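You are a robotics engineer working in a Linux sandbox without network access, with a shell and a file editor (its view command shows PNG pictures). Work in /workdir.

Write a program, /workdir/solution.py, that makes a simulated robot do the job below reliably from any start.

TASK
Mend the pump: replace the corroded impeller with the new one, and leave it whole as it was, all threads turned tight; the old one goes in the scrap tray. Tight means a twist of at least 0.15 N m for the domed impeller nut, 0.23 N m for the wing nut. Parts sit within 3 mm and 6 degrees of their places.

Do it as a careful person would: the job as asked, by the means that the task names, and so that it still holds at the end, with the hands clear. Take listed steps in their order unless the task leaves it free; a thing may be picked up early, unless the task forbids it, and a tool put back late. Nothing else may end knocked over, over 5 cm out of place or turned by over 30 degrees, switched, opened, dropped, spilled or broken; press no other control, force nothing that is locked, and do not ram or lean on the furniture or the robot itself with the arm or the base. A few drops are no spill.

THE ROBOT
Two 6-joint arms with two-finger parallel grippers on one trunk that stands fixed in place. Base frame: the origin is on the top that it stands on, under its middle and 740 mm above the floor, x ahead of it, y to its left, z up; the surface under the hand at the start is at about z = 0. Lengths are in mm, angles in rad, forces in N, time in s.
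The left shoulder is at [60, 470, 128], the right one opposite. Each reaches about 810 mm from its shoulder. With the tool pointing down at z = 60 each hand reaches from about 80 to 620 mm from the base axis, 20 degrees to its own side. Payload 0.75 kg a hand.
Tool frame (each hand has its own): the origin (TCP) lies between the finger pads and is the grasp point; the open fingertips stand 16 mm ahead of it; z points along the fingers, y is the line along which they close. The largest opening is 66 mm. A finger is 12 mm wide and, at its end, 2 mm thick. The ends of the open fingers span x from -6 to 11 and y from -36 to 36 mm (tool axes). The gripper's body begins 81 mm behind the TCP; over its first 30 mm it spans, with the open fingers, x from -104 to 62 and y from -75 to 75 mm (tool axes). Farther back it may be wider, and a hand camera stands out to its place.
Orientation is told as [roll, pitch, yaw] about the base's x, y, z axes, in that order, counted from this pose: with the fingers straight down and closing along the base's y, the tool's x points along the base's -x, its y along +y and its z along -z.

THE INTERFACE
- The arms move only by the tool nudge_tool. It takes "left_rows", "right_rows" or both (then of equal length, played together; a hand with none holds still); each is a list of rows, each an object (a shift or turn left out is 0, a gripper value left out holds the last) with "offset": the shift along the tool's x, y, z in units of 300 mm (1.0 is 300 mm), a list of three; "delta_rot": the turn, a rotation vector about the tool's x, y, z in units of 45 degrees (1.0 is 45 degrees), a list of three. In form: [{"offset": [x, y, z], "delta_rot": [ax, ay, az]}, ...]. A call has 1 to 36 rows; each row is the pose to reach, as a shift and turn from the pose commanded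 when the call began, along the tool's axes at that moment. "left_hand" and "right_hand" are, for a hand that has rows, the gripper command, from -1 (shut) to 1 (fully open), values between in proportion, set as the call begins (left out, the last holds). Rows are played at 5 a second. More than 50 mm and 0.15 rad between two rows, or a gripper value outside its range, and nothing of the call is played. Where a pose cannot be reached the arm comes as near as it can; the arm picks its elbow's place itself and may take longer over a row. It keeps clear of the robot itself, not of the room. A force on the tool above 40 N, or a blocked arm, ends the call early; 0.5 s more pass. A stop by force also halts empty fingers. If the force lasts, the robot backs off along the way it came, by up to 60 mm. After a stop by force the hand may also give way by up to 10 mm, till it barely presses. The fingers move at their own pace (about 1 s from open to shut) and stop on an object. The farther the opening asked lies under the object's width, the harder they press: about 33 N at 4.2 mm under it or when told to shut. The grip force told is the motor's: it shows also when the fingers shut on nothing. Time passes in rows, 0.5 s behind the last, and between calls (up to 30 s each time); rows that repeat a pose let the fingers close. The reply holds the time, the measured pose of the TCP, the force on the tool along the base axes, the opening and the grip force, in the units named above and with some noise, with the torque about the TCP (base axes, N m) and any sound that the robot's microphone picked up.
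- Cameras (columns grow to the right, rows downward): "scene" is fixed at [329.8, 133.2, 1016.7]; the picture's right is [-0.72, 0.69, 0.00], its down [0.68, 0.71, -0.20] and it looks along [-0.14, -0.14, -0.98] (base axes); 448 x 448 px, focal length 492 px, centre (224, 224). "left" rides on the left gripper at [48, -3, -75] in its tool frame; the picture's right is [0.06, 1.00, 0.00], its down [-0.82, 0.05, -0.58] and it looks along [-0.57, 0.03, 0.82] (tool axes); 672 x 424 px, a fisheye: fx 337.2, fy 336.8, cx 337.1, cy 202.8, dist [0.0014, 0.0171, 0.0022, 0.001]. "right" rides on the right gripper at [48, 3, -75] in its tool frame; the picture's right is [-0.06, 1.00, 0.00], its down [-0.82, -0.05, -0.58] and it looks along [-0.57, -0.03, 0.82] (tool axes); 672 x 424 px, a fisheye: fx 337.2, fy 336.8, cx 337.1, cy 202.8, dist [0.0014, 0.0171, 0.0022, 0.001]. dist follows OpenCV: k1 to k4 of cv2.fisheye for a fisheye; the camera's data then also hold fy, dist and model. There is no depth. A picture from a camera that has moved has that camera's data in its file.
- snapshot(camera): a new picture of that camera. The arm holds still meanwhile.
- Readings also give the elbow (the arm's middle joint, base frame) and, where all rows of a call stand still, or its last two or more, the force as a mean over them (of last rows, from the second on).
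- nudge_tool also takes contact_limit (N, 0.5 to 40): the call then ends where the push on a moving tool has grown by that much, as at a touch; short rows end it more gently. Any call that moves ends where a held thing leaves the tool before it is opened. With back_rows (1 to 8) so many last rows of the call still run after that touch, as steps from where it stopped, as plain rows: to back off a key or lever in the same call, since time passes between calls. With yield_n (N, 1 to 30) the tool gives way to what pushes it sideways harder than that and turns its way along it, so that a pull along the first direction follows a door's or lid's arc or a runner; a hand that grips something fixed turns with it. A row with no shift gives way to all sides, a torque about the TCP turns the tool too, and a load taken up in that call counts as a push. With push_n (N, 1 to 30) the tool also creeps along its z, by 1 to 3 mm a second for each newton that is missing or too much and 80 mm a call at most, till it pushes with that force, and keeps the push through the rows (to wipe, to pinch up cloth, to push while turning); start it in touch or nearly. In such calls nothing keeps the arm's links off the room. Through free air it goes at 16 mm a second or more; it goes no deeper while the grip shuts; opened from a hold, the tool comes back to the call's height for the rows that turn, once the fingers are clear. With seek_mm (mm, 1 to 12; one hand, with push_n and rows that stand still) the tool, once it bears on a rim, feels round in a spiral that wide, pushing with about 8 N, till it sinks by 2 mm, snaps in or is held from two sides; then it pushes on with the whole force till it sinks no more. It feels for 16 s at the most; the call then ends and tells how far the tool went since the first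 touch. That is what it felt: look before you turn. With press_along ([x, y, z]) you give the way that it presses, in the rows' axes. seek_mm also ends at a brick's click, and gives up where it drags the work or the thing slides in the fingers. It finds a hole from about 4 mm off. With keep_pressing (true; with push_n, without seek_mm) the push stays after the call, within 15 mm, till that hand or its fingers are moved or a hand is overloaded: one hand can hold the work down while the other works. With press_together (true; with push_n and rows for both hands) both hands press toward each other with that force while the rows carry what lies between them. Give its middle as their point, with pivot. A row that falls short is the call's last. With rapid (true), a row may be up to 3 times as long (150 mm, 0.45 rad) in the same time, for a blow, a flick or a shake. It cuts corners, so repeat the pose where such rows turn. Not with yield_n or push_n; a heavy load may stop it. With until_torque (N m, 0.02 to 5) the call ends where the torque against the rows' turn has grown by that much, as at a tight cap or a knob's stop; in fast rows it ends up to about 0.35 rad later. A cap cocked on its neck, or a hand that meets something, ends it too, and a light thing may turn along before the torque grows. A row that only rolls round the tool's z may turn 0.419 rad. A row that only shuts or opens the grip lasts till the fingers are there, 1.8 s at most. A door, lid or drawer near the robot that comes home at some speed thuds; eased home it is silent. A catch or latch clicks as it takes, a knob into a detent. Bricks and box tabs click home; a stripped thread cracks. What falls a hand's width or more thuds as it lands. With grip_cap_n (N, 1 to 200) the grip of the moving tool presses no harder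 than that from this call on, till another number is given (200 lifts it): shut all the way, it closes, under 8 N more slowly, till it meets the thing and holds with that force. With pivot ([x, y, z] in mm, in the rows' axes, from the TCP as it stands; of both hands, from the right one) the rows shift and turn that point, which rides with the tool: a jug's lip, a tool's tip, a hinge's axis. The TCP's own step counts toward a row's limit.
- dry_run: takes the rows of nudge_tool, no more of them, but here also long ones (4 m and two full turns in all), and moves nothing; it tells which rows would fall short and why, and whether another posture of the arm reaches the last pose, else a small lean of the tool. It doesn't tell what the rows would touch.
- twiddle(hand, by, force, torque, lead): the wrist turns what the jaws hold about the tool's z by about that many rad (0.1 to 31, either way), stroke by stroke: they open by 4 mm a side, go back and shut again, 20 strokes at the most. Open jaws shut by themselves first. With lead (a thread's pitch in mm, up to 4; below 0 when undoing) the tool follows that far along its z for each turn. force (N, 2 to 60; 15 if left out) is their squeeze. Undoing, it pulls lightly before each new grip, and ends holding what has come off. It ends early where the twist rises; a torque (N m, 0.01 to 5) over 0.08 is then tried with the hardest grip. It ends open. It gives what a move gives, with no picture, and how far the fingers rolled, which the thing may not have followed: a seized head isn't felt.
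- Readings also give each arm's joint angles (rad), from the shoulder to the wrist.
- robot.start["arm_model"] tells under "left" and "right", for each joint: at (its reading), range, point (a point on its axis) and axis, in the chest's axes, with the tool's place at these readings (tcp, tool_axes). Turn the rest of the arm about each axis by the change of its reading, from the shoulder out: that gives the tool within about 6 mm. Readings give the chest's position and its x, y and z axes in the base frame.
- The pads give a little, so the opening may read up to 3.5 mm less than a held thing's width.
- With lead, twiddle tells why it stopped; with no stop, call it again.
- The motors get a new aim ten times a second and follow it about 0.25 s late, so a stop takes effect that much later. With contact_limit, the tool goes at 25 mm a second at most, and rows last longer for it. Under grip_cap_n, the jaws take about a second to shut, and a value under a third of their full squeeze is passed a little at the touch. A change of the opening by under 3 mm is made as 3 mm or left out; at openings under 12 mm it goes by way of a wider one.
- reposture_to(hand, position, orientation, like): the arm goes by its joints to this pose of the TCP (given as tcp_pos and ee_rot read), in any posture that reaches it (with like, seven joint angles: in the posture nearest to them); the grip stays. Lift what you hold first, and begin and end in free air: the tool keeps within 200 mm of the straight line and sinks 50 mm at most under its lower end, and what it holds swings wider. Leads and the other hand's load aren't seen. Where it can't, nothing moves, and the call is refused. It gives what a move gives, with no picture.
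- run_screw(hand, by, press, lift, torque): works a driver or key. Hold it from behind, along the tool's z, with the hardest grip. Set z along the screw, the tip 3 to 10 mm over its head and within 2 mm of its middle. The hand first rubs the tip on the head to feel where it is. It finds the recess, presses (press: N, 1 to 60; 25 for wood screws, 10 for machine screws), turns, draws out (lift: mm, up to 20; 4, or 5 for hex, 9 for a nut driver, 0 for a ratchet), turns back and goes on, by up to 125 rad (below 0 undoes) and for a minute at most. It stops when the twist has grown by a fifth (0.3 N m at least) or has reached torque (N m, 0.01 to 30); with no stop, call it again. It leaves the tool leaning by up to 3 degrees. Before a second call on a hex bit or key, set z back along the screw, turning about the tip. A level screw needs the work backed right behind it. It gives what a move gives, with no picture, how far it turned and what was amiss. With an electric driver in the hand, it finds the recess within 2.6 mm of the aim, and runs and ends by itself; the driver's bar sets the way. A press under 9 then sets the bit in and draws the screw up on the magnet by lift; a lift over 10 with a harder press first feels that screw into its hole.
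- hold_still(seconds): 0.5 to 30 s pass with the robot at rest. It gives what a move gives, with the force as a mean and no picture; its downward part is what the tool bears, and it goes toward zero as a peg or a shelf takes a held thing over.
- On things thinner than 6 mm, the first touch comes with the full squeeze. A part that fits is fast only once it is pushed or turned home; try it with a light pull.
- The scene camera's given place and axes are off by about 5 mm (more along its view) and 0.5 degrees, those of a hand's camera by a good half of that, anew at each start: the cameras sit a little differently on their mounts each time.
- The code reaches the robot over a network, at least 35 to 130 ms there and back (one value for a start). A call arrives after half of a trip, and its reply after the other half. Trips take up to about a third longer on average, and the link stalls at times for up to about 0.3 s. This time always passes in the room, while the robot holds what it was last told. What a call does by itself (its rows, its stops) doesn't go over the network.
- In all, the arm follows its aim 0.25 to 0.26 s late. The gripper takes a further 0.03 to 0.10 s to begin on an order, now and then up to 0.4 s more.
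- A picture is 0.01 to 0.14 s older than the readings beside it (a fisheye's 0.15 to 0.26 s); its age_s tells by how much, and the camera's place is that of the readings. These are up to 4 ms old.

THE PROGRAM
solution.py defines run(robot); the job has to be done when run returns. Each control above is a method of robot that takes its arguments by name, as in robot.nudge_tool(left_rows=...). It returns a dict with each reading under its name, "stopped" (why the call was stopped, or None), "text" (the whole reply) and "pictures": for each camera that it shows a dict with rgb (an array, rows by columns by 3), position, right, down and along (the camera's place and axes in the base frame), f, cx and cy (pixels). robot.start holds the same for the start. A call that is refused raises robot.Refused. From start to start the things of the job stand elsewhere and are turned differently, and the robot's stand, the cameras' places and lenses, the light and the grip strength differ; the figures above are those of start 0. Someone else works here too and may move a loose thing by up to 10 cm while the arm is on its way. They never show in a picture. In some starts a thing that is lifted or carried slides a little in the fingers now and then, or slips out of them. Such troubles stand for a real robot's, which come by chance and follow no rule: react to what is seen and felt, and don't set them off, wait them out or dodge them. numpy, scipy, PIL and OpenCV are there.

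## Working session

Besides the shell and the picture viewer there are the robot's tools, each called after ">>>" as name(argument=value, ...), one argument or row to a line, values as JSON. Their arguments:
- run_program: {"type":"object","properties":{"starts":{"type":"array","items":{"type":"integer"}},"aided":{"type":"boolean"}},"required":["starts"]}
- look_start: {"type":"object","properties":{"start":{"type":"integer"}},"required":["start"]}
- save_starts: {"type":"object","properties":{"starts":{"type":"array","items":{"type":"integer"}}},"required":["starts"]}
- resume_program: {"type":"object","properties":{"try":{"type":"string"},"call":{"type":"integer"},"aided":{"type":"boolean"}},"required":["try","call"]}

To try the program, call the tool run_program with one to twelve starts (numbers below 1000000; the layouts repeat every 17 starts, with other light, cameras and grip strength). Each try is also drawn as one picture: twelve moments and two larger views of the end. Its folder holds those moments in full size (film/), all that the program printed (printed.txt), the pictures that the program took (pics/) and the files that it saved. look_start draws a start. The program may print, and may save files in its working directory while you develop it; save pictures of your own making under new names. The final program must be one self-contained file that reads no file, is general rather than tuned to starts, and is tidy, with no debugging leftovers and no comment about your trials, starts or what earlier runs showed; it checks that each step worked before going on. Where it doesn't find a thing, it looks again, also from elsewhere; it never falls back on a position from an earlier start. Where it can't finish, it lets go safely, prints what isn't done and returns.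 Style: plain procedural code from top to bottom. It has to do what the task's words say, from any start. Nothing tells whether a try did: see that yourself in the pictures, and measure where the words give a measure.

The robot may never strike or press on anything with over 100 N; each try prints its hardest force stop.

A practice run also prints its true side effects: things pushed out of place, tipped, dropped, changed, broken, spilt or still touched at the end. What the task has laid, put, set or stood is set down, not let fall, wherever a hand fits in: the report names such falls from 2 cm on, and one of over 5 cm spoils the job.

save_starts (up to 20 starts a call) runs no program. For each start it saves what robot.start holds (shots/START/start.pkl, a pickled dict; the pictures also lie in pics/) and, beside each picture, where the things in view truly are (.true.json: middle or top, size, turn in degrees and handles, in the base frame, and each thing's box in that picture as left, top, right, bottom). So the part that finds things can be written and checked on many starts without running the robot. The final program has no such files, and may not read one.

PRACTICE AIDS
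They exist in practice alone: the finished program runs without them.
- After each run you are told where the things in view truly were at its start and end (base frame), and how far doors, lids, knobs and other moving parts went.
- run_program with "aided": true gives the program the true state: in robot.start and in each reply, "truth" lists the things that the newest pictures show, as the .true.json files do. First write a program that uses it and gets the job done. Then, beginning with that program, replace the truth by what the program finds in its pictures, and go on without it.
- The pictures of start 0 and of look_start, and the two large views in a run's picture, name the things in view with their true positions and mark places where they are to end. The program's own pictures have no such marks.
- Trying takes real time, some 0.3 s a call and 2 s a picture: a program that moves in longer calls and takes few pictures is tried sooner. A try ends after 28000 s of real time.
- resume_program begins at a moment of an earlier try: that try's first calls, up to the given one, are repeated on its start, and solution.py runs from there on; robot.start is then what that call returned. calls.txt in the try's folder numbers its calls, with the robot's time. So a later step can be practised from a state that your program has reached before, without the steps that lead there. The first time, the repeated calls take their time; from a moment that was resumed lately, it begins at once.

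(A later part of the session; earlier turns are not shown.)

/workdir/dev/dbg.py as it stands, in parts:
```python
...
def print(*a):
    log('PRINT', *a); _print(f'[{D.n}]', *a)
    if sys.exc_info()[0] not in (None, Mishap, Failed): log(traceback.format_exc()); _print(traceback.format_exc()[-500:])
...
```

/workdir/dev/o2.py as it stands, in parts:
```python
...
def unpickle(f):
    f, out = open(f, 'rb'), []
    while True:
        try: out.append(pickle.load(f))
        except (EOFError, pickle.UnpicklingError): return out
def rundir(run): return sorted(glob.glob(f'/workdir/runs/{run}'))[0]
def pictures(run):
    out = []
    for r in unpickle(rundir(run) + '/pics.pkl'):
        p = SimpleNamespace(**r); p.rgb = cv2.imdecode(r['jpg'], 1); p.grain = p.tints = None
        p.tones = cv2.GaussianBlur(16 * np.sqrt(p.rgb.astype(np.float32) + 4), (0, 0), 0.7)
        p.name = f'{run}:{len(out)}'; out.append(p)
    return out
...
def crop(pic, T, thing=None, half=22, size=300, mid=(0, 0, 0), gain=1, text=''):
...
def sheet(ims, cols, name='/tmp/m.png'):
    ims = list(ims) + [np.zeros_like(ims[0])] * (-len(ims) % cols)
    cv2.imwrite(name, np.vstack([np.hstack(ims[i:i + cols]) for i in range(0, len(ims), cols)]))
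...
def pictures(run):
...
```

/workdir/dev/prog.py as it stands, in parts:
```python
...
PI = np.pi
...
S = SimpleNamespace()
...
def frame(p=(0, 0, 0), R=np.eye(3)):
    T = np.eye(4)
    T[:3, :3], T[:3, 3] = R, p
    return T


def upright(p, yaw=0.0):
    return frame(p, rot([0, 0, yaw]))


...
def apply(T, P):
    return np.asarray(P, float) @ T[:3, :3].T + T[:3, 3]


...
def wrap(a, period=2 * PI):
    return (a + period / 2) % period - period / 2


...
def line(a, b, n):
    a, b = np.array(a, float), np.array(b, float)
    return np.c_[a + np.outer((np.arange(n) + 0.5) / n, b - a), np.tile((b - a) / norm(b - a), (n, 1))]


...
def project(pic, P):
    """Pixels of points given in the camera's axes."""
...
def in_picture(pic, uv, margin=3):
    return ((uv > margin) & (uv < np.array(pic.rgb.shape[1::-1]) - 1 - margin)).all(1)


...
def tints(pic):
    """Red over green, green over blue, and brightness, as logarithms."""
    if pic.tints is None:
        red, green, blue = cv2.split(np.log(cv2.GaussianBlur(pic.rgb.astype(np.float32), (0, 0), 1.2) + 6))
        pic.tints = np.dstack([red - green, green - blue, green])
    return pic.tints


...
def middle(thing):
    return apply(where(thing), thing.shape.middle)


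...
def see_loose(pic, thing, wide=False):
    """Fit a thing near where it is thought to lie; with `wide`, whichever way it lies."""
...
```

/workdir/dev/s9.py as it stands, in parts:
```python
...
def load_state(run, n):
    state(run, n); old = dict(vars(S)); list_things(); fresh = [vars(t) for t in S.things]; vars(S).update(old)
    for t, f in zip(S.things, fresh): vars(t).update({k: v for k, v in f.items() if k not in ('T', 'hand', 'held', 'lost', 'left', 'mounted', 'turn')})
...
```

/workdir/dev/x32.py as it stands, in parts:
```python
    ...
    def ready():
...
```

View /tmp/m.png

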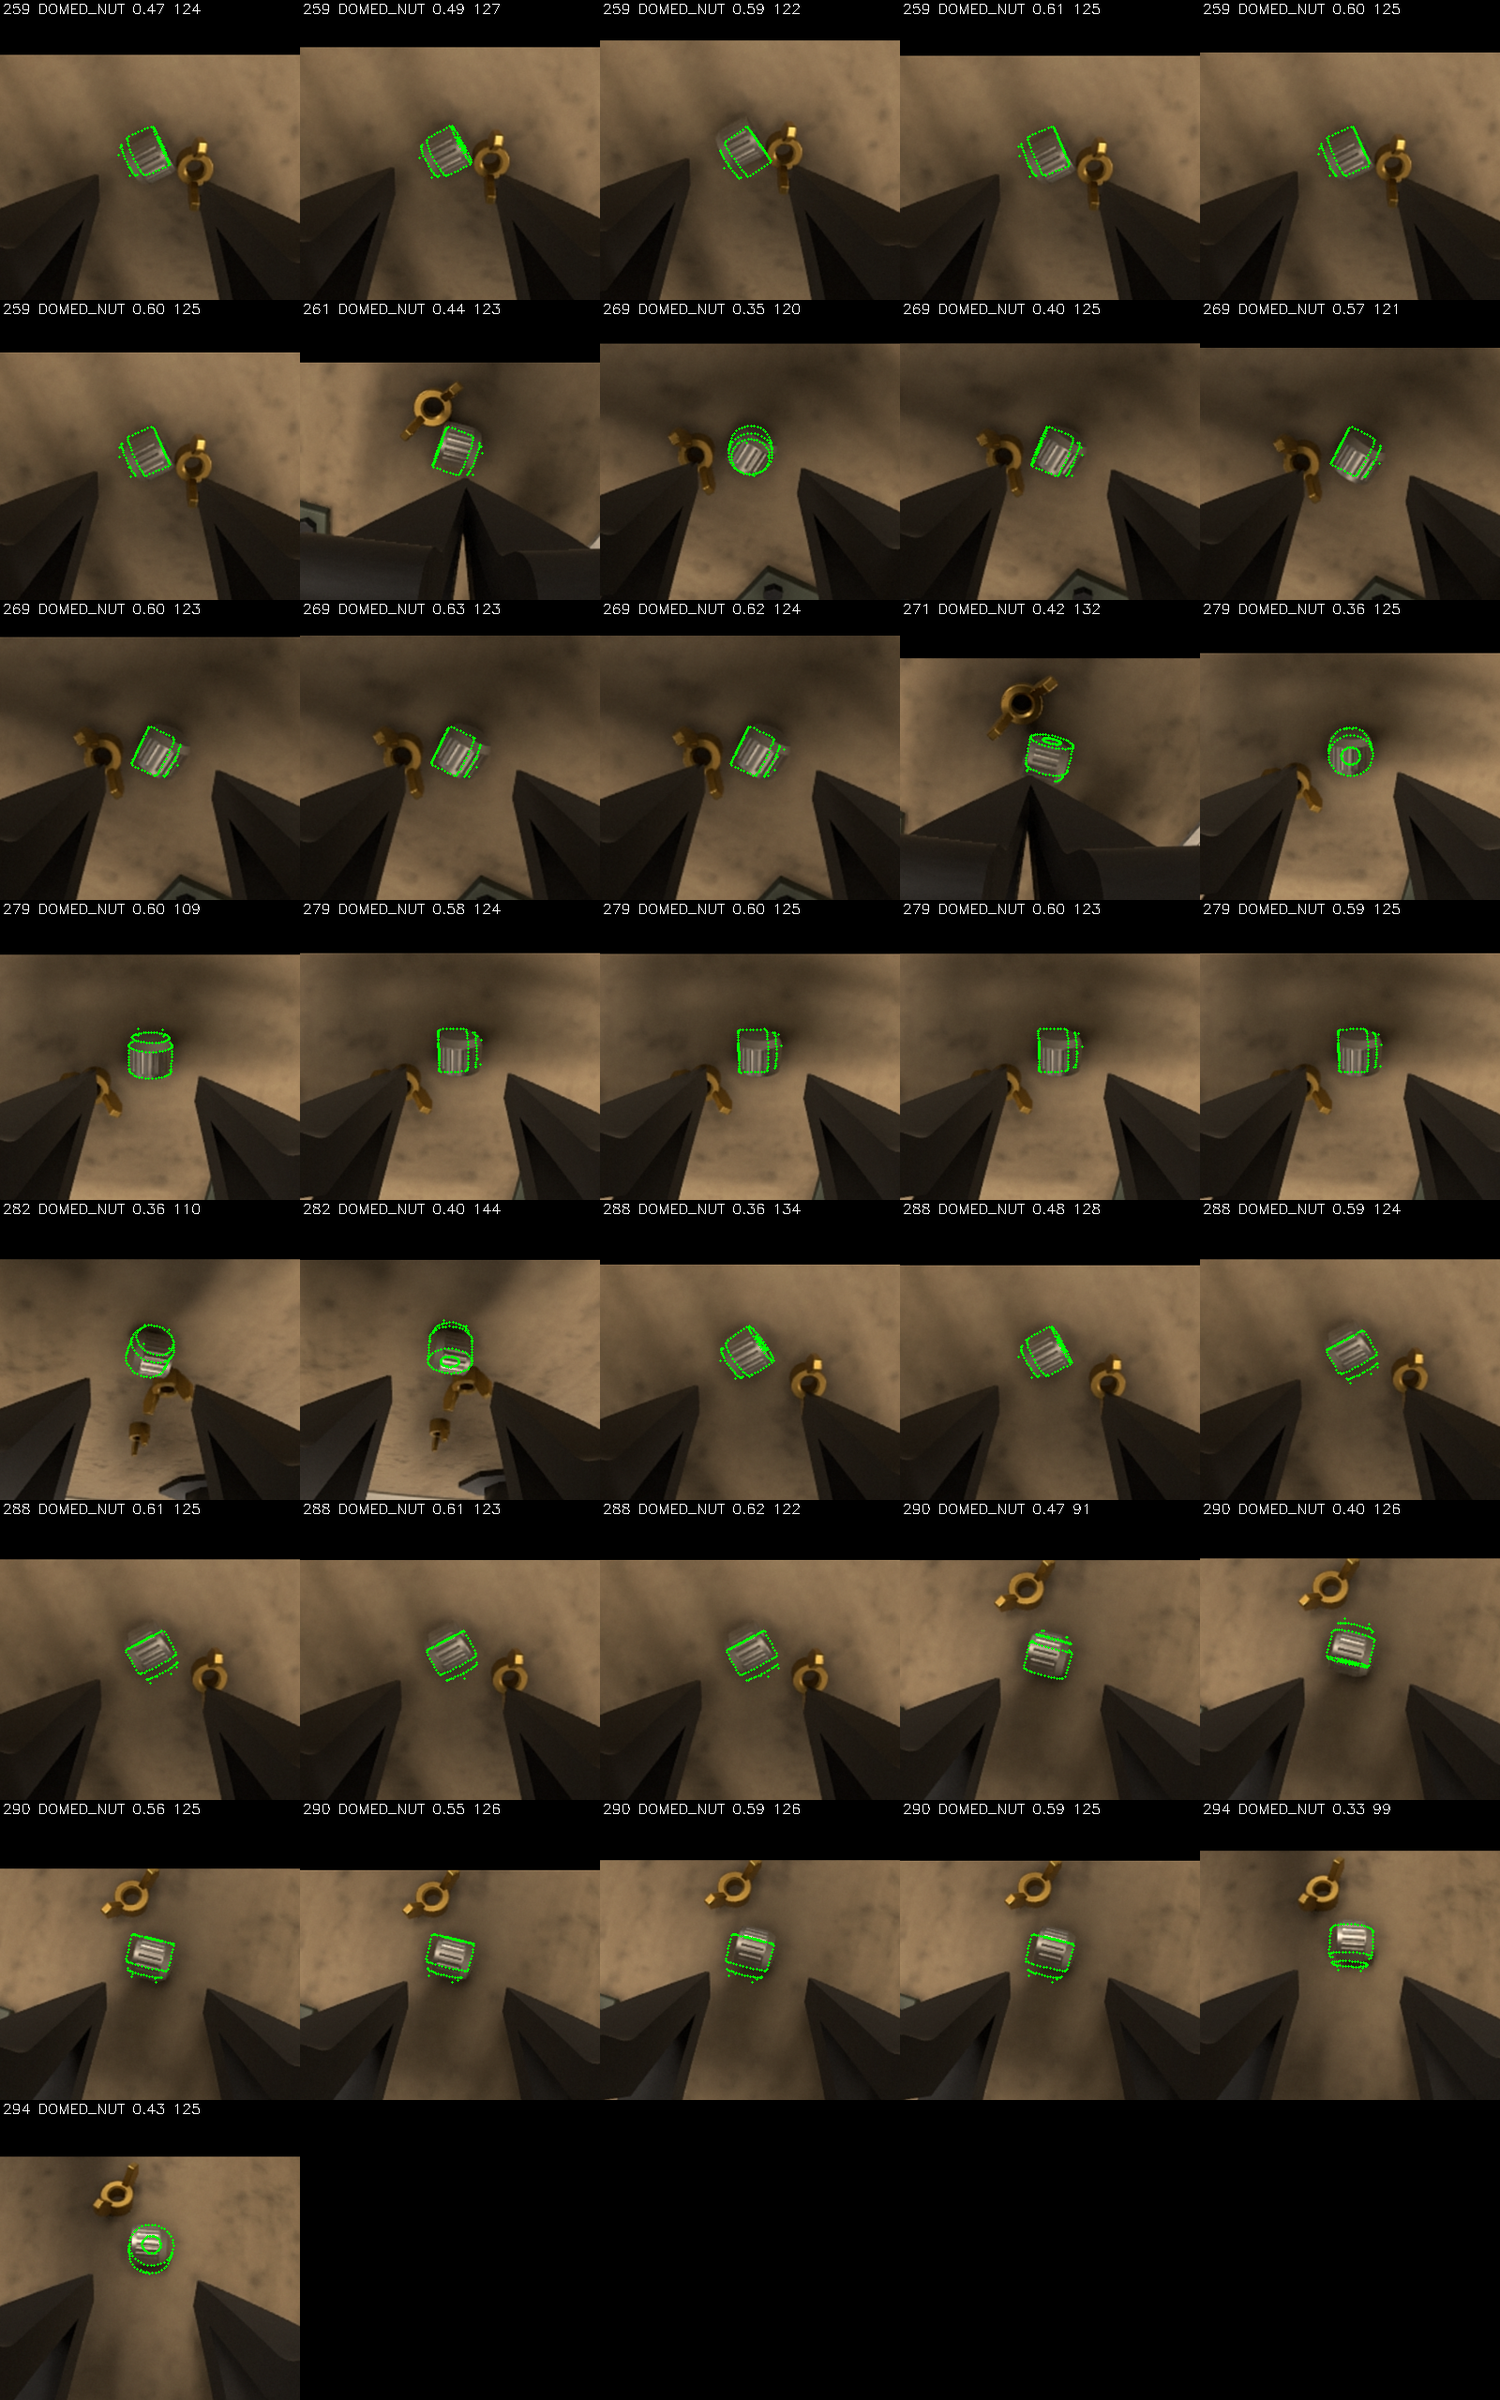

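```bash
cd /workdir/dev; cat o2.py; cat s9.py | head -30; cat > s27.py <<'E'
# list pictures in which the dome lies loose, with truth
from o2 import *
import glob,os,pickle
out=[]
for d in sorted(glob.glob('/workdir/runs/0[2-9]*_start*')):
    if not os.path.exists(d+'/replies.pkl'): continue
    rs=unpickle(d+'/replies.pkl'); ns=[]
    for n,name,args,r in rs:
        if name!='snapshot' or args['camera']=='scene': continue
        for t in r.get('truth',[]):
            if t['name'].startswith('domed') and 'centre' in t and t.get('tilt',0)>8: ns.append((n,t['centre'],t['yaw'],t['tilt']))
    if ns: print(d[14:],len(ns),[(n,c[2],ti) for n,c,y,ti in ns])
E
python s27.py
```

```text
"""Offline helpers on the whole program."""
import sys, pickle, glob, time
sys.path.insert(0, '/workdir/dev')
import prog
from prog import *
np.set_printoptions(precision=2, suppress=True, linewidth=170)
def unpickle(f):
    f, out = open(f, 'rb'), []
    while True:
        try: out.append(pickle.load(f))
        except (EOFError, pickle.UnpicklingError): return out
def rundir(run): return sorted(glob.glob(f'/workdir/runs/{run}'))[0]
def pictures(run):
    out = []
    for r in unpickle(rundir(run) + '/pics.pkl'):
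        p = SimpleNamespace(**r); p.rgb = cv2.imdecode(r['jpg'], 1); p.grain = p.tints = None
        p.tones = cv2.GaussianBlur(16 * np.sqrt(p.rgb.astype(np.float32) + 4), (0, 0), 0.7)
        p.name = f'{run}:{len(out)}'; out.append(p)
    return out
def old_survey(k):
    run = f'023_start{k}' if k < 12 else f'024_start{k}'
    st = unpickle(rundir(run) + '/states.pkl')[-1][1]; vars(S).update(st); S.dice = np.random.default_rng(0)
    for o in (0, 14): S.P[o + 3, o + 3] = S.P[o + 4, o + 4] = 0.05 ** 2; S.P[o + 5, o + 5] = 0.06 ** 2
    truth = {t['name']: t for n, name, a, r in unpickle(rundir(run) + '/replies.pkl') for t in r.get('truth', [])}
    return pictures(run), truth
def crop(pic, T, thing=None, half=22, size=300, mid=(0, 0, 0), gain=1, text=''):
    c = apply(T, mid); uv = project(pic, c)[0]; k = size / (2 * half * pic.f[0] / norm(c))
    A = np.array([[k, 0, size / 2 - k * uv[0]], [0, k, size / 2 - k * uv[1]]])
    im = cv2.warpAffine(np.ascontiguousarray(np.clip(pic.rgb[:, :, ::-1] * float(gain), 0, 255).astype(np.uint8)), A, (size, size), flags=cv2.INTER_CUBIC)
    if thing is not None:
        M = in_view(pic, T, thing)
        if len(M):
            for u, v in project(pic, apply(T, M[:, :3])) @ A[:, :2].T + A[:, 2]: cv2.circle(im, (int(round(u)), int(round(v))), 0, (0, 255, 0), -1)
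    cv2.putText(im, pic.name + ' ' + text, (2, 12), 0, .4, (255, 255, 255)); return im
def sheet(ims, cols, name='/tmp/m.png'):
    ims = list(ims) + [np.zeros_like(ims[0])] * (-len(ims) % cols)
    cv2.imwrite(name, np.vstack([np.hstack(ims[i:i + cols]) for i in range(0, len(ims), cols)]))
def draw_map(marks=(), text=''):
    im = np.full((350, 420, 3), 255, np.uint8); px = lambda p: (int(210 - p[1] * .4), int(230 - p[0] * .4))
    for p in obstacles(): cv2.circle(im, px(p), 1, (int(200 - min(p[2], 200)), 160, int(min(p[2], 255))), -1)
    for p, r in marks: cv2.circle(im, px(p), int(r * .4), (255, 0, 0), 1)
    cv2.putText(im, text, (2, 12), 0, .5, (0, 0, 0)); return im
def pictures(run):
    out = {}
    files = sorted((f for f in glob.glob(rundir(run) + '/pics/*.png') if '/000_' not in f), key=lambda f: int(f.split('/')[-1].split('_')[0]))
    records = unpickle(rundir(run) + '/pics.pkl'); files = files[-len(records):]
    for r in records:
        p = SimpleNamespace(**r); p.grain = p.tints = None
        p.file = None if 'jpg' in r else files[len(out)]
        p.name = f'{run}:{getattr(p, "n", len(out))}'; out[getattr(p, 'n', len(out))] = p
        if 'jpg' in r: p.rgb = cv2.imdecode(r['jpg'], 1); ready(p)
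    return out if p.file else list(out.values())
def ready(p):
    if p.file: p.rgb = np.ascontiguousarray(cv2.imread(p.file)[:, :, ::-1])
    p.tones = cv2.GaussianBlur(16 * np.sqrt(p.rgb.astype(np.float32) + 4), (0, 0), 0.7)
    return p
def state(run, n):
    """The state at the start of the step that holds call n."""
    st = [s for s in unpickle(rundir(run) + '/states.pkl') if s[0] <= n][-1]; vars(S).update(st[2]); return st[:2]
from o2 import *
def load_state(run, n):
    state(run, n); old = dict(vars(S)); list_things(); fresh = [vars(t) for t in S.things]; vars(S).update(old)
    for t, f in zip(S.things, fresh): vars(t).update({k: v for k, v in f.items() if k not in ('T', 'hand', 'held', 'lost', 'left', 'mounted', 'turn')})
if __name__ == '__main__':
    pics = pictures('026_start0'); load_state('026_start0', 291); ims = []
    S.old.lost = True; t0 = time.time()
    print(find(S.old, [ready(pics[288])]), middle(S.old), time.time() - t0)
    ims.append(crop(pics[288], inv(pics[288].pose) @ S.old.T, IMPELLER, 40, 400, (0, 0, 10), 2))
    for _ in range(3):
        t0 = time.time(); T = S.old.T; fit = fit_loose(ready(pics[291]), S.old, lying_at(S.old, middle(S.old), 0.18), 40, 4, True)
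        print(fit.score, fit.count, apply(fit.pose, [0, 0, 10]), np.degrees(lean(fit.pose)), time.time() - t0)
        ims.append(crop(pics[291], fit.T, IMPELLER, 40, 400, (0, 0, 10), 2))
    sheet(ims, 4); S.old.T = settled(fit.pose, S.old); S.old.lost = False
    t0 = time.time(); w = plan(S.old, [T for rest in S.old.rests for T in turned_any_way([*S.tray.T[:2, 3], 4], rest)], HANDS)
    print(w and (w[0], S.old.T @ w[1].T), time.time() - t0)
029_start0 46 [(367, 10.0, 90), (369, 10.0, 90), (371, 10.0, 90), (373, 10.0, 90), (375, 10.0, 90), (377, 10.0, 90), (381, 10.0, 90), (384, 10.0, 90), (387, 10.0, 90), (389, 10.0, 90), (391, 10.0, 90), (393, 10.0, 90), (396, 10.0, 90), (399, 70.0, 91), (401, 24.0, 90), (408, 10.0, 90), (410, 10.0, 90), (412, 10.0, 90), (419, 10.0, 90), (422, 71.0, 90), (424, 24.0, 91), (431, 10.0, 90), (433, 10.0, 90), (435, 10.0, 90), (439, 10.0, 90), (441, 10.0, 90), (443, 10.0, 90), (447, 10.0, 90), (449, 10.0, 90), (451, 10.0, 90), (453, 10.0, 90), (456, 10.0, 90), (458, 10.0, 90), (461, 10.0, 90), (463, 10.0, 90), (466, 10.0, 90), (472, 10.0, 90), (474, 10.0, 90), (478, 10.0, 90), (480, 10.0, 90), (482, 10.0, 90), (484, 10.0, 90), (494, 10.0, 90), (496, 10.0, 90), (498, 10.0, 90), (500, 10.0, 90)]
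030_start0 38 [(387, 10.0, 180), (389, 10.0, 180), (391, 10.0, 180), (393, 10.0, 180), (396, 10.0, 180), (399, 64.0, 175), (401, 18.0, 174), (407, 10.0, 180), (409, 10.0, 180), (411, 10.0, 180), (414, 10.0, 180), (417, 70.0, 107), (419, 26.0, 107), (427, 10.0, 90), (429, 10.0, 90), (431, 10.0, 90), (437, 10.0, 90), (440, 74.0, 25), (442, 26.0, 26), (518, 10.0, 180), (520, 10.0, 180), (522, 10.0, 180), (524, 10.0, 180), (529, 10.0, 180), (532, 68.0, 179), (534, 21.0, 175), (541, 10.0, 180), (544, 10.0, 180), (546, 10.0, 180), (553, 10.0, 180), (556, 71.0, 107), (558, 25.0, 107), (566, 10.0, 90), (568, 10.0, 90), (570, 10.0, 90), (577, 10.0, 90), (580, 72.0, 26), (582, 27.0, 26)]
057_start330 20 [(358, 10.0, 90), (360, 10.0, 90), (363, 10.0, 90), (367, 10.0, 90), (371, 10.0, 90), (373, 10.0, 90), (379, 10.0, 90), (382, 69.0, 88), (384, 26.0, 89), (392, 10.0, 90), (394, 10.0, 90), (396, 10.0, 90), (404, 10.0, 90), (410, 10.0, 90), (412, 10.0, 90), (414, 10.0, 90), (416, 10.0, 90), (421, 10.0, 90), (424, 72.0, 26), (426, 28.0, 27)]
060_start324 14 [(255, 10.0, 90), (257, 10.0, 90), (259, 10.0, 90), (261, 10.0, 90), (267, 10.0, 90), (269, 10.0, 90), (271, 10.0, 90), (277, 10.0, 90), (279, 10.0, 90), (282, 10.0, 90), (286, 10.0, 90), (288, 10.0, 90), (290, 10.0, 90), (294, 10.0, 90)]
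```

```bash
cd /workdir/dev; cat > s28.py <<'E'
from s9 import *
def cases(runs):
    for run in runs:
        pics=pictures(run)
        for n,name,args,r in unpickle(rundir(run)+'/replies.pkl'):
            if name!='snapshot' or args['camera']=='scene' or n not in pics: continue
            for t in r.get('truth',[]):
                if t['name'].startswith('domed') and 'centre' in t and t['centre'][2]<12 and t.get('tilt',0)>8:
                    p=pics[n]; c=apply(inv(p.pose),t['centre'])
                    if norm(c)<190 and c[2]>0 and in_picture(p,project(p,c),20)[0]: yield run,n,ready(p),t
if __name__=='__main__':
    ims=[]
    for run,n,p,t in list(cases(['060_start324','057_start330']))[::2]+list(cases(['030_start0']))[::5]:
        load_state(run,n)
        T=inv(p.pose)@frame(t['centre'])
        ims.append(crop(p,T,None,20,240,gain=1.6,text=f"{t['yaw']} {t['tilt']}"))
        red,yellow,light=cv2.split(tints(p)-S.wood[p.hand])
        q=SimpleNamespace(**vars(p)); q.rgb=np.dstack([np.clip(60-300*(red+yellow),0,255)]*3)
        ims.append(crop(q,T,None,20,240))
    sheet(ims,6)
E
python s28.py
```

```text
Traceback (most recent call last):
  File "/workdir/dev/s28.py", line 13, in <module>
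    for run,n,p,t in list(cases(['060_start324','057_start330']))[::2]+list(cases(['030_start0']))[::5]:
                     ~~~~^^^^^^^^^^^^^^^^^^^^^^^^^^^^^^^^^^^^^^^^
  File "/workdir/dev/s28.py", line 10, in cases
    if norm(c)<190 and c[2]>0 and in_picture(p,project(p,c),20)[0]: yield run,n,ready(p),t
                                  ~~~~~~~~~~^^^^^^^^^^^^^^^^^^^
  File "/workdir/dev/prog.py", line 236, in in_picture
    return ((uv > margin) & (uv < np.array(pic.rgb.shape[1::-1]) - 1 - margin)).all(1)
                                           ^^^^^^^
AttributeError: 'types.SimpleNamespace' object has no attribute 'rgb'
```

View /tmp/m.png

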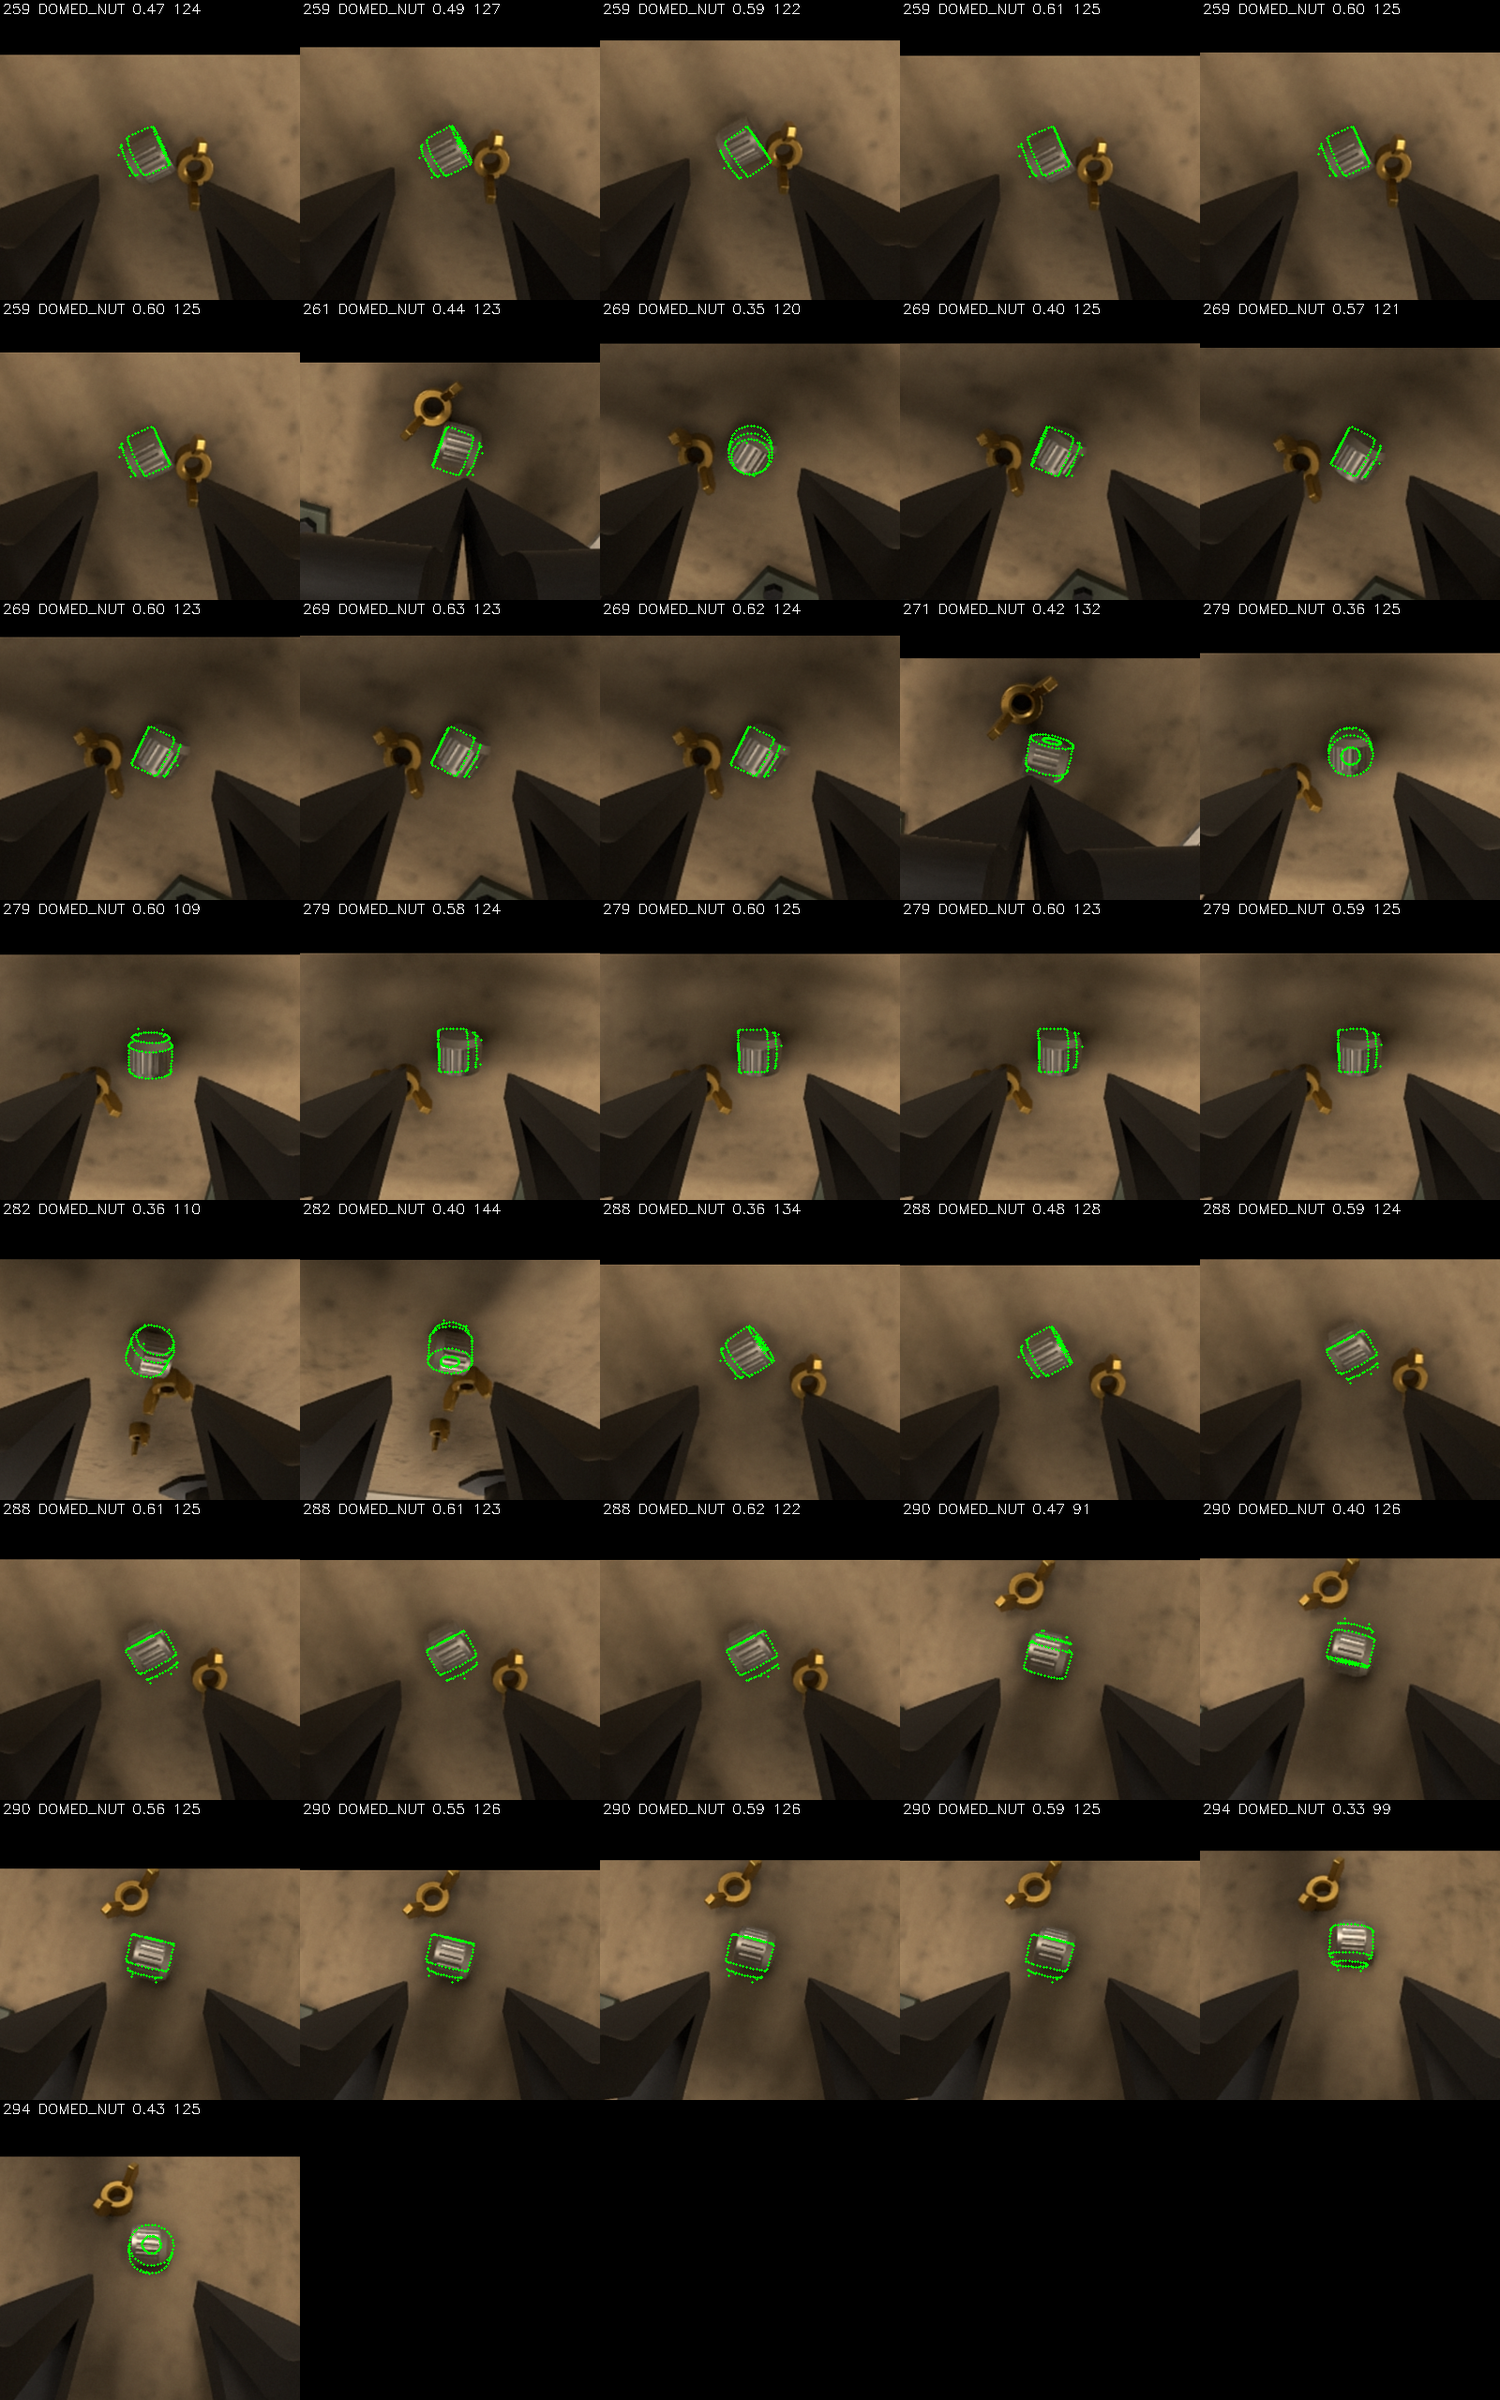

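```bash
cd /workdir/dev; sed -i 's/p=pics\[n\]; c=/p=ready(pics[n]); c=/' s28.py; python s28.py && echo ok
```

```text
ok
```

View /tmp/m.png

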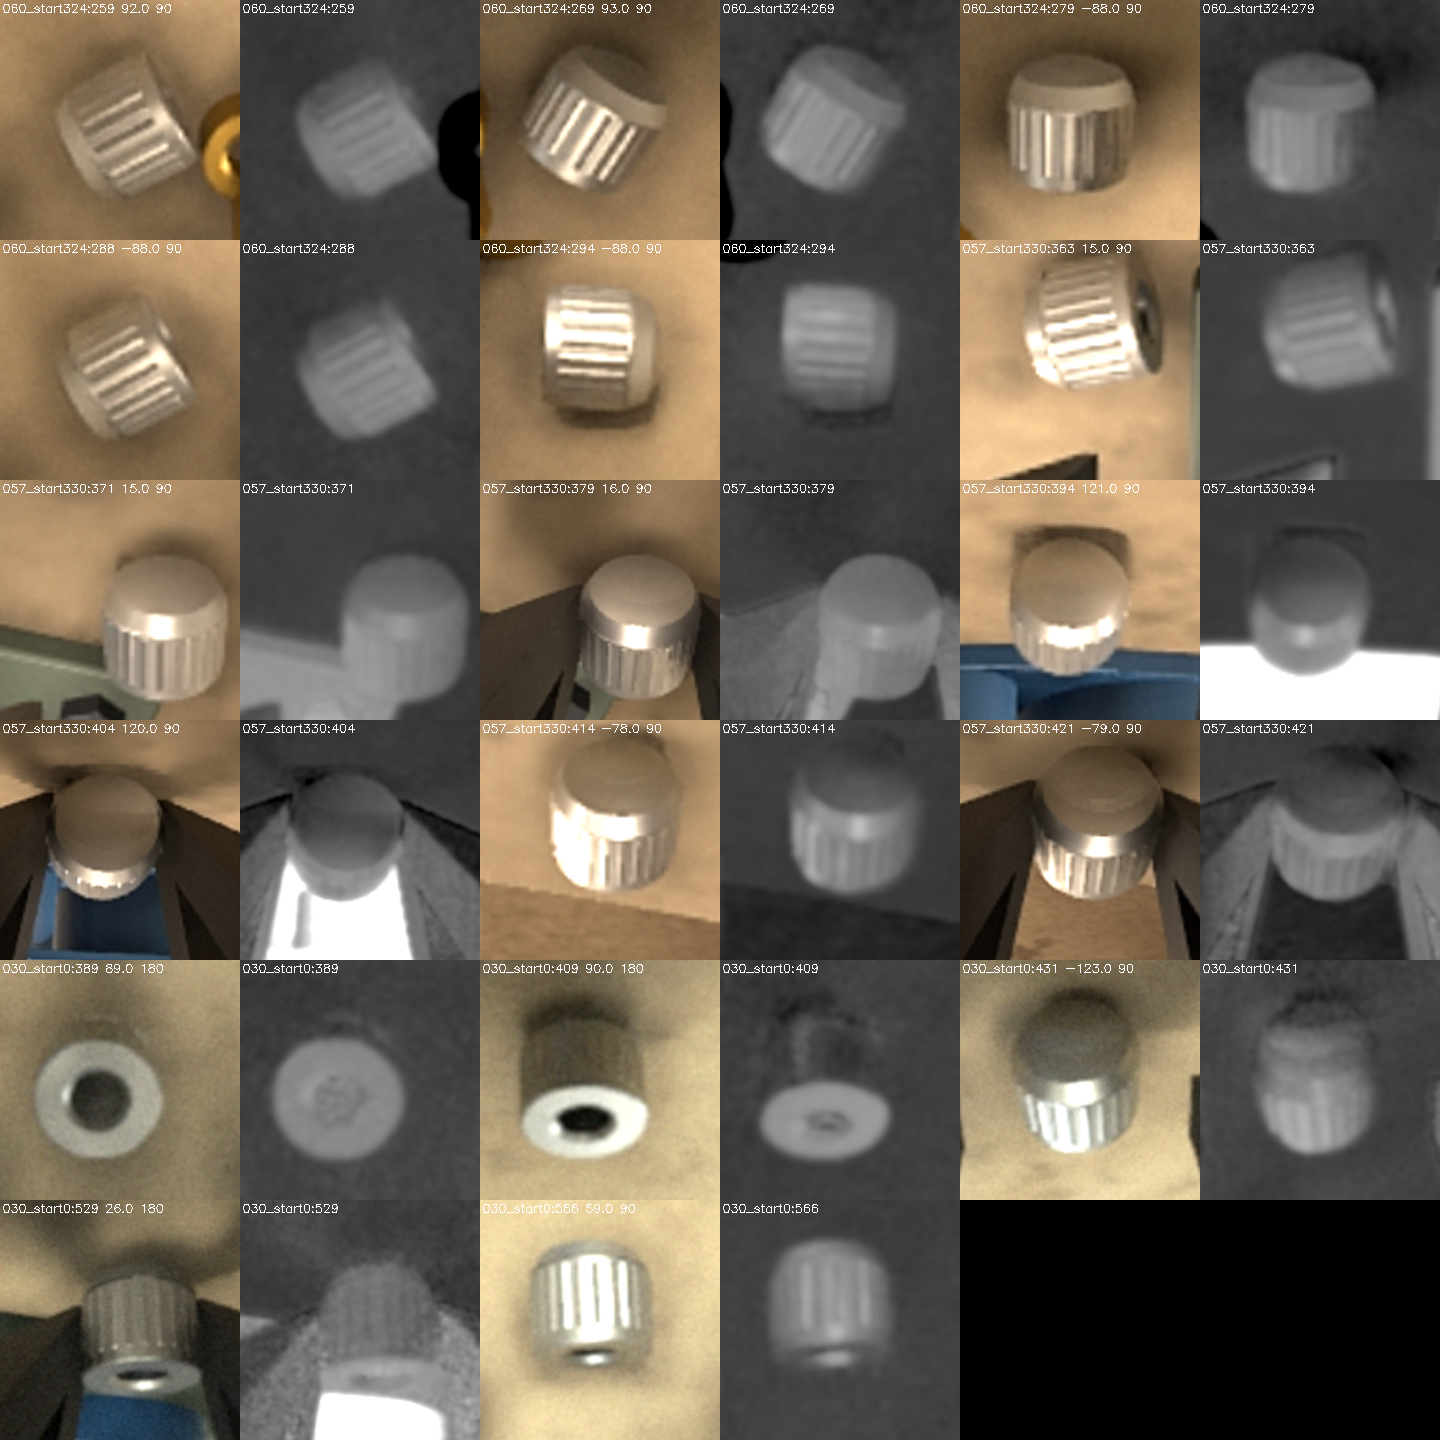

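```bash
cd /workdir/dev; cat > s29.py <<'E'
from s28 import *
import os
def evaluate(runs, show=True, step=1):
    rows=[]; ims=[]
    for run,n,p,t in list(cases(runs))[::step]:
        load_state(run,n); S.dice=np.random.default_rng(n)
        d=S.dome; d.hand=None; d.mounted=False; d.lost=False
        for w in S.things:
            if w.hand: w.T,w.hand=frame([900,0,0]),None
        d.T=upright(np.array(t['centre'])+[2,-2,-10]); t0=time.time()
        ok=see_loose(p,d,wide=True)
        a=d.T[:3,2]; el=np.degrees(np.arccos(a[2])); az=np.degrees(np.arctan2(a[1],a[0]))
        err=abs(wrap(az-t['yaw']-90,180)) if t['tilt']==90 else 0
        good=ok and abs(el-t['tilt'])<8 and err<12
        rows.append((good,ok))
        txt=f"{'ok' if good else 'BAD'} el {el:.0f} az {az:.0f} e{err:.0f}"
        if show: print(run,n,ok,t['tilt'],txt,(middle(d)-t['centre']).round(1),f'{time.time()-t0:.1f}s')
        ims.append(crop(p,inv(p.pose)@d.T,d.shape,20,180,mid=(0,0,10),gain=1.4)); cv2.putText(ims[-1],txt,(2,174),0,.4,(0,255,255) if good else (0,0,255))
    print('good',sum(r[0] for r in rows),'seen',sum(r[1] for r in rows),'of',len(rows))
    sheet(ims,8)
if __name__=='__main__': evaluate(sys.argv[1:] or ['060_start324','057_start330','030_start0','029_start0'])
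E
python s29.py | cut -c1-110
```

```text
060_start324 259 True 90 ok el 90 az 2 e0 [2.  1.6 1. ] 2.4s
060_start324 261 True 90 ok el 90 az 5 e3 [1.2 2.5 3. ] 2.3s
060_start324 269 True 90 BAD el 90 az -83 e86 [2.3 2.1 6.1] 2.4s
060_start324 271 True 90 BAD el 75 az -87 e90 [ 2.8 -0.9 -9.7] 2.0s
060_start324 279 True 90 ok el 90 az 3 e1 [2.  1.7 0.9] 1.9s
060_start324 282 False 90 BAD el 0 az 0 e2 [ 2. -2.  0.] 0.4s
060_start324 288 True 90 ok el 82 az 9 e7 [1.7 6.3 2.1] 1.9s
060_start324 290 True 90 ok el 90 az -176 e2 [-1.7  1.7  1.4] 2.5s
060_start324 294 True 90 ok el 90 az 5 e3 [0.7 1.5 1.6] 2.4s
057_start330 360 True 90 BAD el 90 az -180 e75 [  4.1 -26.6   7.8] 2.1s
057_start330 363 True 90 ok el 90 az 96 e9 [ 1.8  2.4 -8.4] 2.0s
057_start330 367 True 90 ok el 90 az 104 e1 [10.5 -0.8  1.7] 2.6s
057_start330 371 True 90 ok el 90 az 106 e1 [ 7.8 -0.9  0.2] 2.1s
057_start330 373 True 90 ok el 90 az 106 e1 [ 7.9 -0.7  0.2] 2.1s
057_start330 379 True 90 ok el 90 az 105 e1 [ 7.3 -1.5  0.1] 2.4s
057_start330 392 True 90 ok el 90 az -151 e2 [ 4.3 -0.5 -0.3] 0.4s
057_start330 394 True 90 ok el 90 az -151 e2 [ 3.8  0.3 -1.7] 0.4s
057_start330 396 True 90 ok el 90 az -150 e1 [ 4.8  0.5 -2.2] 0.4s
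057_start330 404 True 90 BAD el 180 az -150 e0 [ 5.8  0.6 10.2] 0.4s
057_start330 412 True 90 ok el 90 az 12 e0 [ 7.6  0.4 -1.8] 0.4s
057_start330 414 True 90 ok el 90 az 12 e0 [ 7.9 -0.8 -1.3] 0.4s
057_start330 416 True 90 ok el 90 az 12 e0 [ 7.6 -0.8 -1.2] 0.4s
057_start330 421 True 90 ok el 90 az 12 e1 [ 7. -1. -1.] 0.4s
030_start0 389 True 180 BAD el 0 az -23 e0 [-3.8 -2.   1.1] 0.5s
030_start0 391 True 180 BAD el nan az 115 e0 [-4.1 -0.2 -2.2] 0.4s
030_start0 393 True 180 ok el 180 az -61 e0 [-4.1  0.4 -0.8] 0.4s
030_start0 396 True 180 ok el 180 az 62 e0 [-3.3  1.2 -2. ] 0.3s
030_start0 407 True 180 ok el 180 az 146 e0 [-3.3  0.8 -1.7] 0.5s
030_start0 409 True 180 ok el 180 az 176 e0 [-3.   0.5 -1.1] 0.4s
030_start0 411 True 180 BAD el 90 az -8 e0 [-3.   0.8 -0. ] 0.4s
030_start0 414 False 180 BAD el 0 az 0 e0 [ 2. -2.  0.] 0.4s
030_start0 427 True 90 ok el 90 az 149 e2 [-5.3  1.1 -1. ] 0.4s
030_start0 429 True 90 ok el 90 az 149 e2 [-3.7  1.6  0.2] 0.4s
030_start0 431 True 90 ok el 90 az -28 e5 [ 2.  -1.4  0.2] 0.6s
030_start0 437 False 90 BAD el 0 az 0 e35 [ 2. -2.  0.] 0.4s
030_start0 520 True 180 BAD el nan az 132 e0 [-4.1  1.3 -2.5] 0.4s
030_start0 522 True 180 ok el 180 az 87 e0 [-3.6 -1.  -0.1] 0.4s
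030_start0 524 True 180 ok el 180 az 100 e0 [-4.  -0.3 -0.1] 0.4s
030_start0 529 True 180 ok el 180 az 105 e0 [-2.8 -1.   0.2] 0.4s
030_start0 541 True 180 ok el 180 az 87 e0 [-4.1 -0.3 -1.2] 0.4s
030_start0 544 True 180 ok el 180 az -156 e0 [-2.9 -0.5 -2. ] 0.4s
030_start0 546 True 180 ok el 180 az 137 e0 [-3.1  1.6 -0.5] 0.4s
030_start0 553 False 180 BAD el 0 az 0 e0 [ 2. -2.  0.] 0.4s
030_start0 566 True 90 ok el 90 az 148 e1 [-5.   1.4 -1.1] 0.4s
030_start0 568 True 90 ok el 90 az 148 e1 [-3.6  1.8  0.3] 0.4s
030_start0 570 True 90 BAD el 0 az 68 e81 [ 1.7 -1.4  0.7] 0.4s
030_start0 577 False 90 BAD el 0 az 0 e31 [ 2. -2.  0.] 0.4s
029_start0 373 True 90 BAD el 0 az -23 e69 [-4.  -0.7  2.7] 0.4s
029_start0 375 True 90 ok el 90 az 45 e1 [-1.7  2.4 -1.9] 0.5s
029_start0 377 True 90 ok el 90 az 44 e2 [-1.4  2.9 -2.2] 0.5s
029_start0 389 True 90 ok el 90 az 45 e1 [-2.5  1.4  1.2] 0.5s
029_start0 391 True 90 ok el 90 az 44 e2 [-0.8  2.8 -3.2] 0.4s
029_start0 393 True 90 ok el 90 az 44 e2 [-1.3  2.8 -2.1] 0.4s
029_start0 396 True 90 ok el 90 az 44 e1 [-1.4  2.  -0.5] 0.4s
029_start0 408 True 90 ok el 90 az 34 e2 [-0.5  1.6 -2.4] 0.4s
029_start0 410 True 90 ok el 90 az 35 e1 [-2.3  0.7  0.5] 0.4s
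029_start0 412 True 90 BAD el 90 az -50 e86 [ 2.3 -3.   1.1] 0.4s
029_start0 419 False 90 BAD el 0 az 0 e36 [ 2. -2.  0.] 0.4s
029_start0 431 True 90 BAD el 90 az -29 e89 [ 5.3 -2.3  0.8] 0.4s
029_start0 433 True 90 BAD el 90 az -29 e89 [ 2.4 -1.3  2.8] 0.4s
029_start0 435 True 90 BAD el 90 az -29 e89 [ 5.1 -1.5  0.1] 0.3s
029_start0 449 True 90 ok el 90 az 55 e5 [-2.   2.2 -2.7] 0.3s
029_start0 453 True 90 BAD el 90 az -29 e89 [ 7.3 -3.2  3.5] 0.3s
029_start0 474 False 90 BAD el 0 az 0 e60 [ 2. -2.  0.] 0.2s
good 42 seen 57 of 64/workdir/dev/s29.py:12: RuntimeWarning: invalid value encountered in arccos
  a=d.T[:3,2]; el=np.degrees(np.arccos(a[2])); az=np.degrees(np.arctan2(a[1],a[0]))
```

```bash
cd /workdir/dev; sed -i 's/np.arccos(a\[2\])/np.arccos(np.clip(a[2],-1,1))/' s29.py; cat > s30.py <<'E'
# unroll the flutes to count them
from s28 import *
ims=[]
for run,n,p,t in cases(['060_start324','030_start0']):
    if n not in (259,279,294,566,568): continue
    load_state(run,n); d=S.dome; d.hand=None; d.mounted=False; d.lost=False
    d.T=upright(np.array(t['centre'])+[2,-2,-10]); see_loose(p,d,wide=True)
    a,z=np.meshgrid(np.linspace(0,2*PI,1440,endpoint=False),np.linspace(20,-2,88))
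    P=np.c_[10*np.cos(a).ravel(),10*np.sin(a).ravel(),z.ravel()]
    T=inv(p.pose)@d.T; uv=project(p,apply(T,P)).astype(np.float32).reshape(88,1440,2)
    im=cv2.remap(np.ascontiguousarray(p.rgb[...,::-1]),uv[...,0],uv[...,1],cv2.INTER_CUBIC)
    eye=inv(T)[:3,3]; im[(np.cos(a)*eye[0]+np.sin(a)*eye[1]<15)]=0
    for k in range(20): cv2.line(im,(k*72,80),(k*72,88),(0,255,0))
    ims.append(im)
sheet(ims,1)
E
python s30.py && echo done
```

```text
done
```

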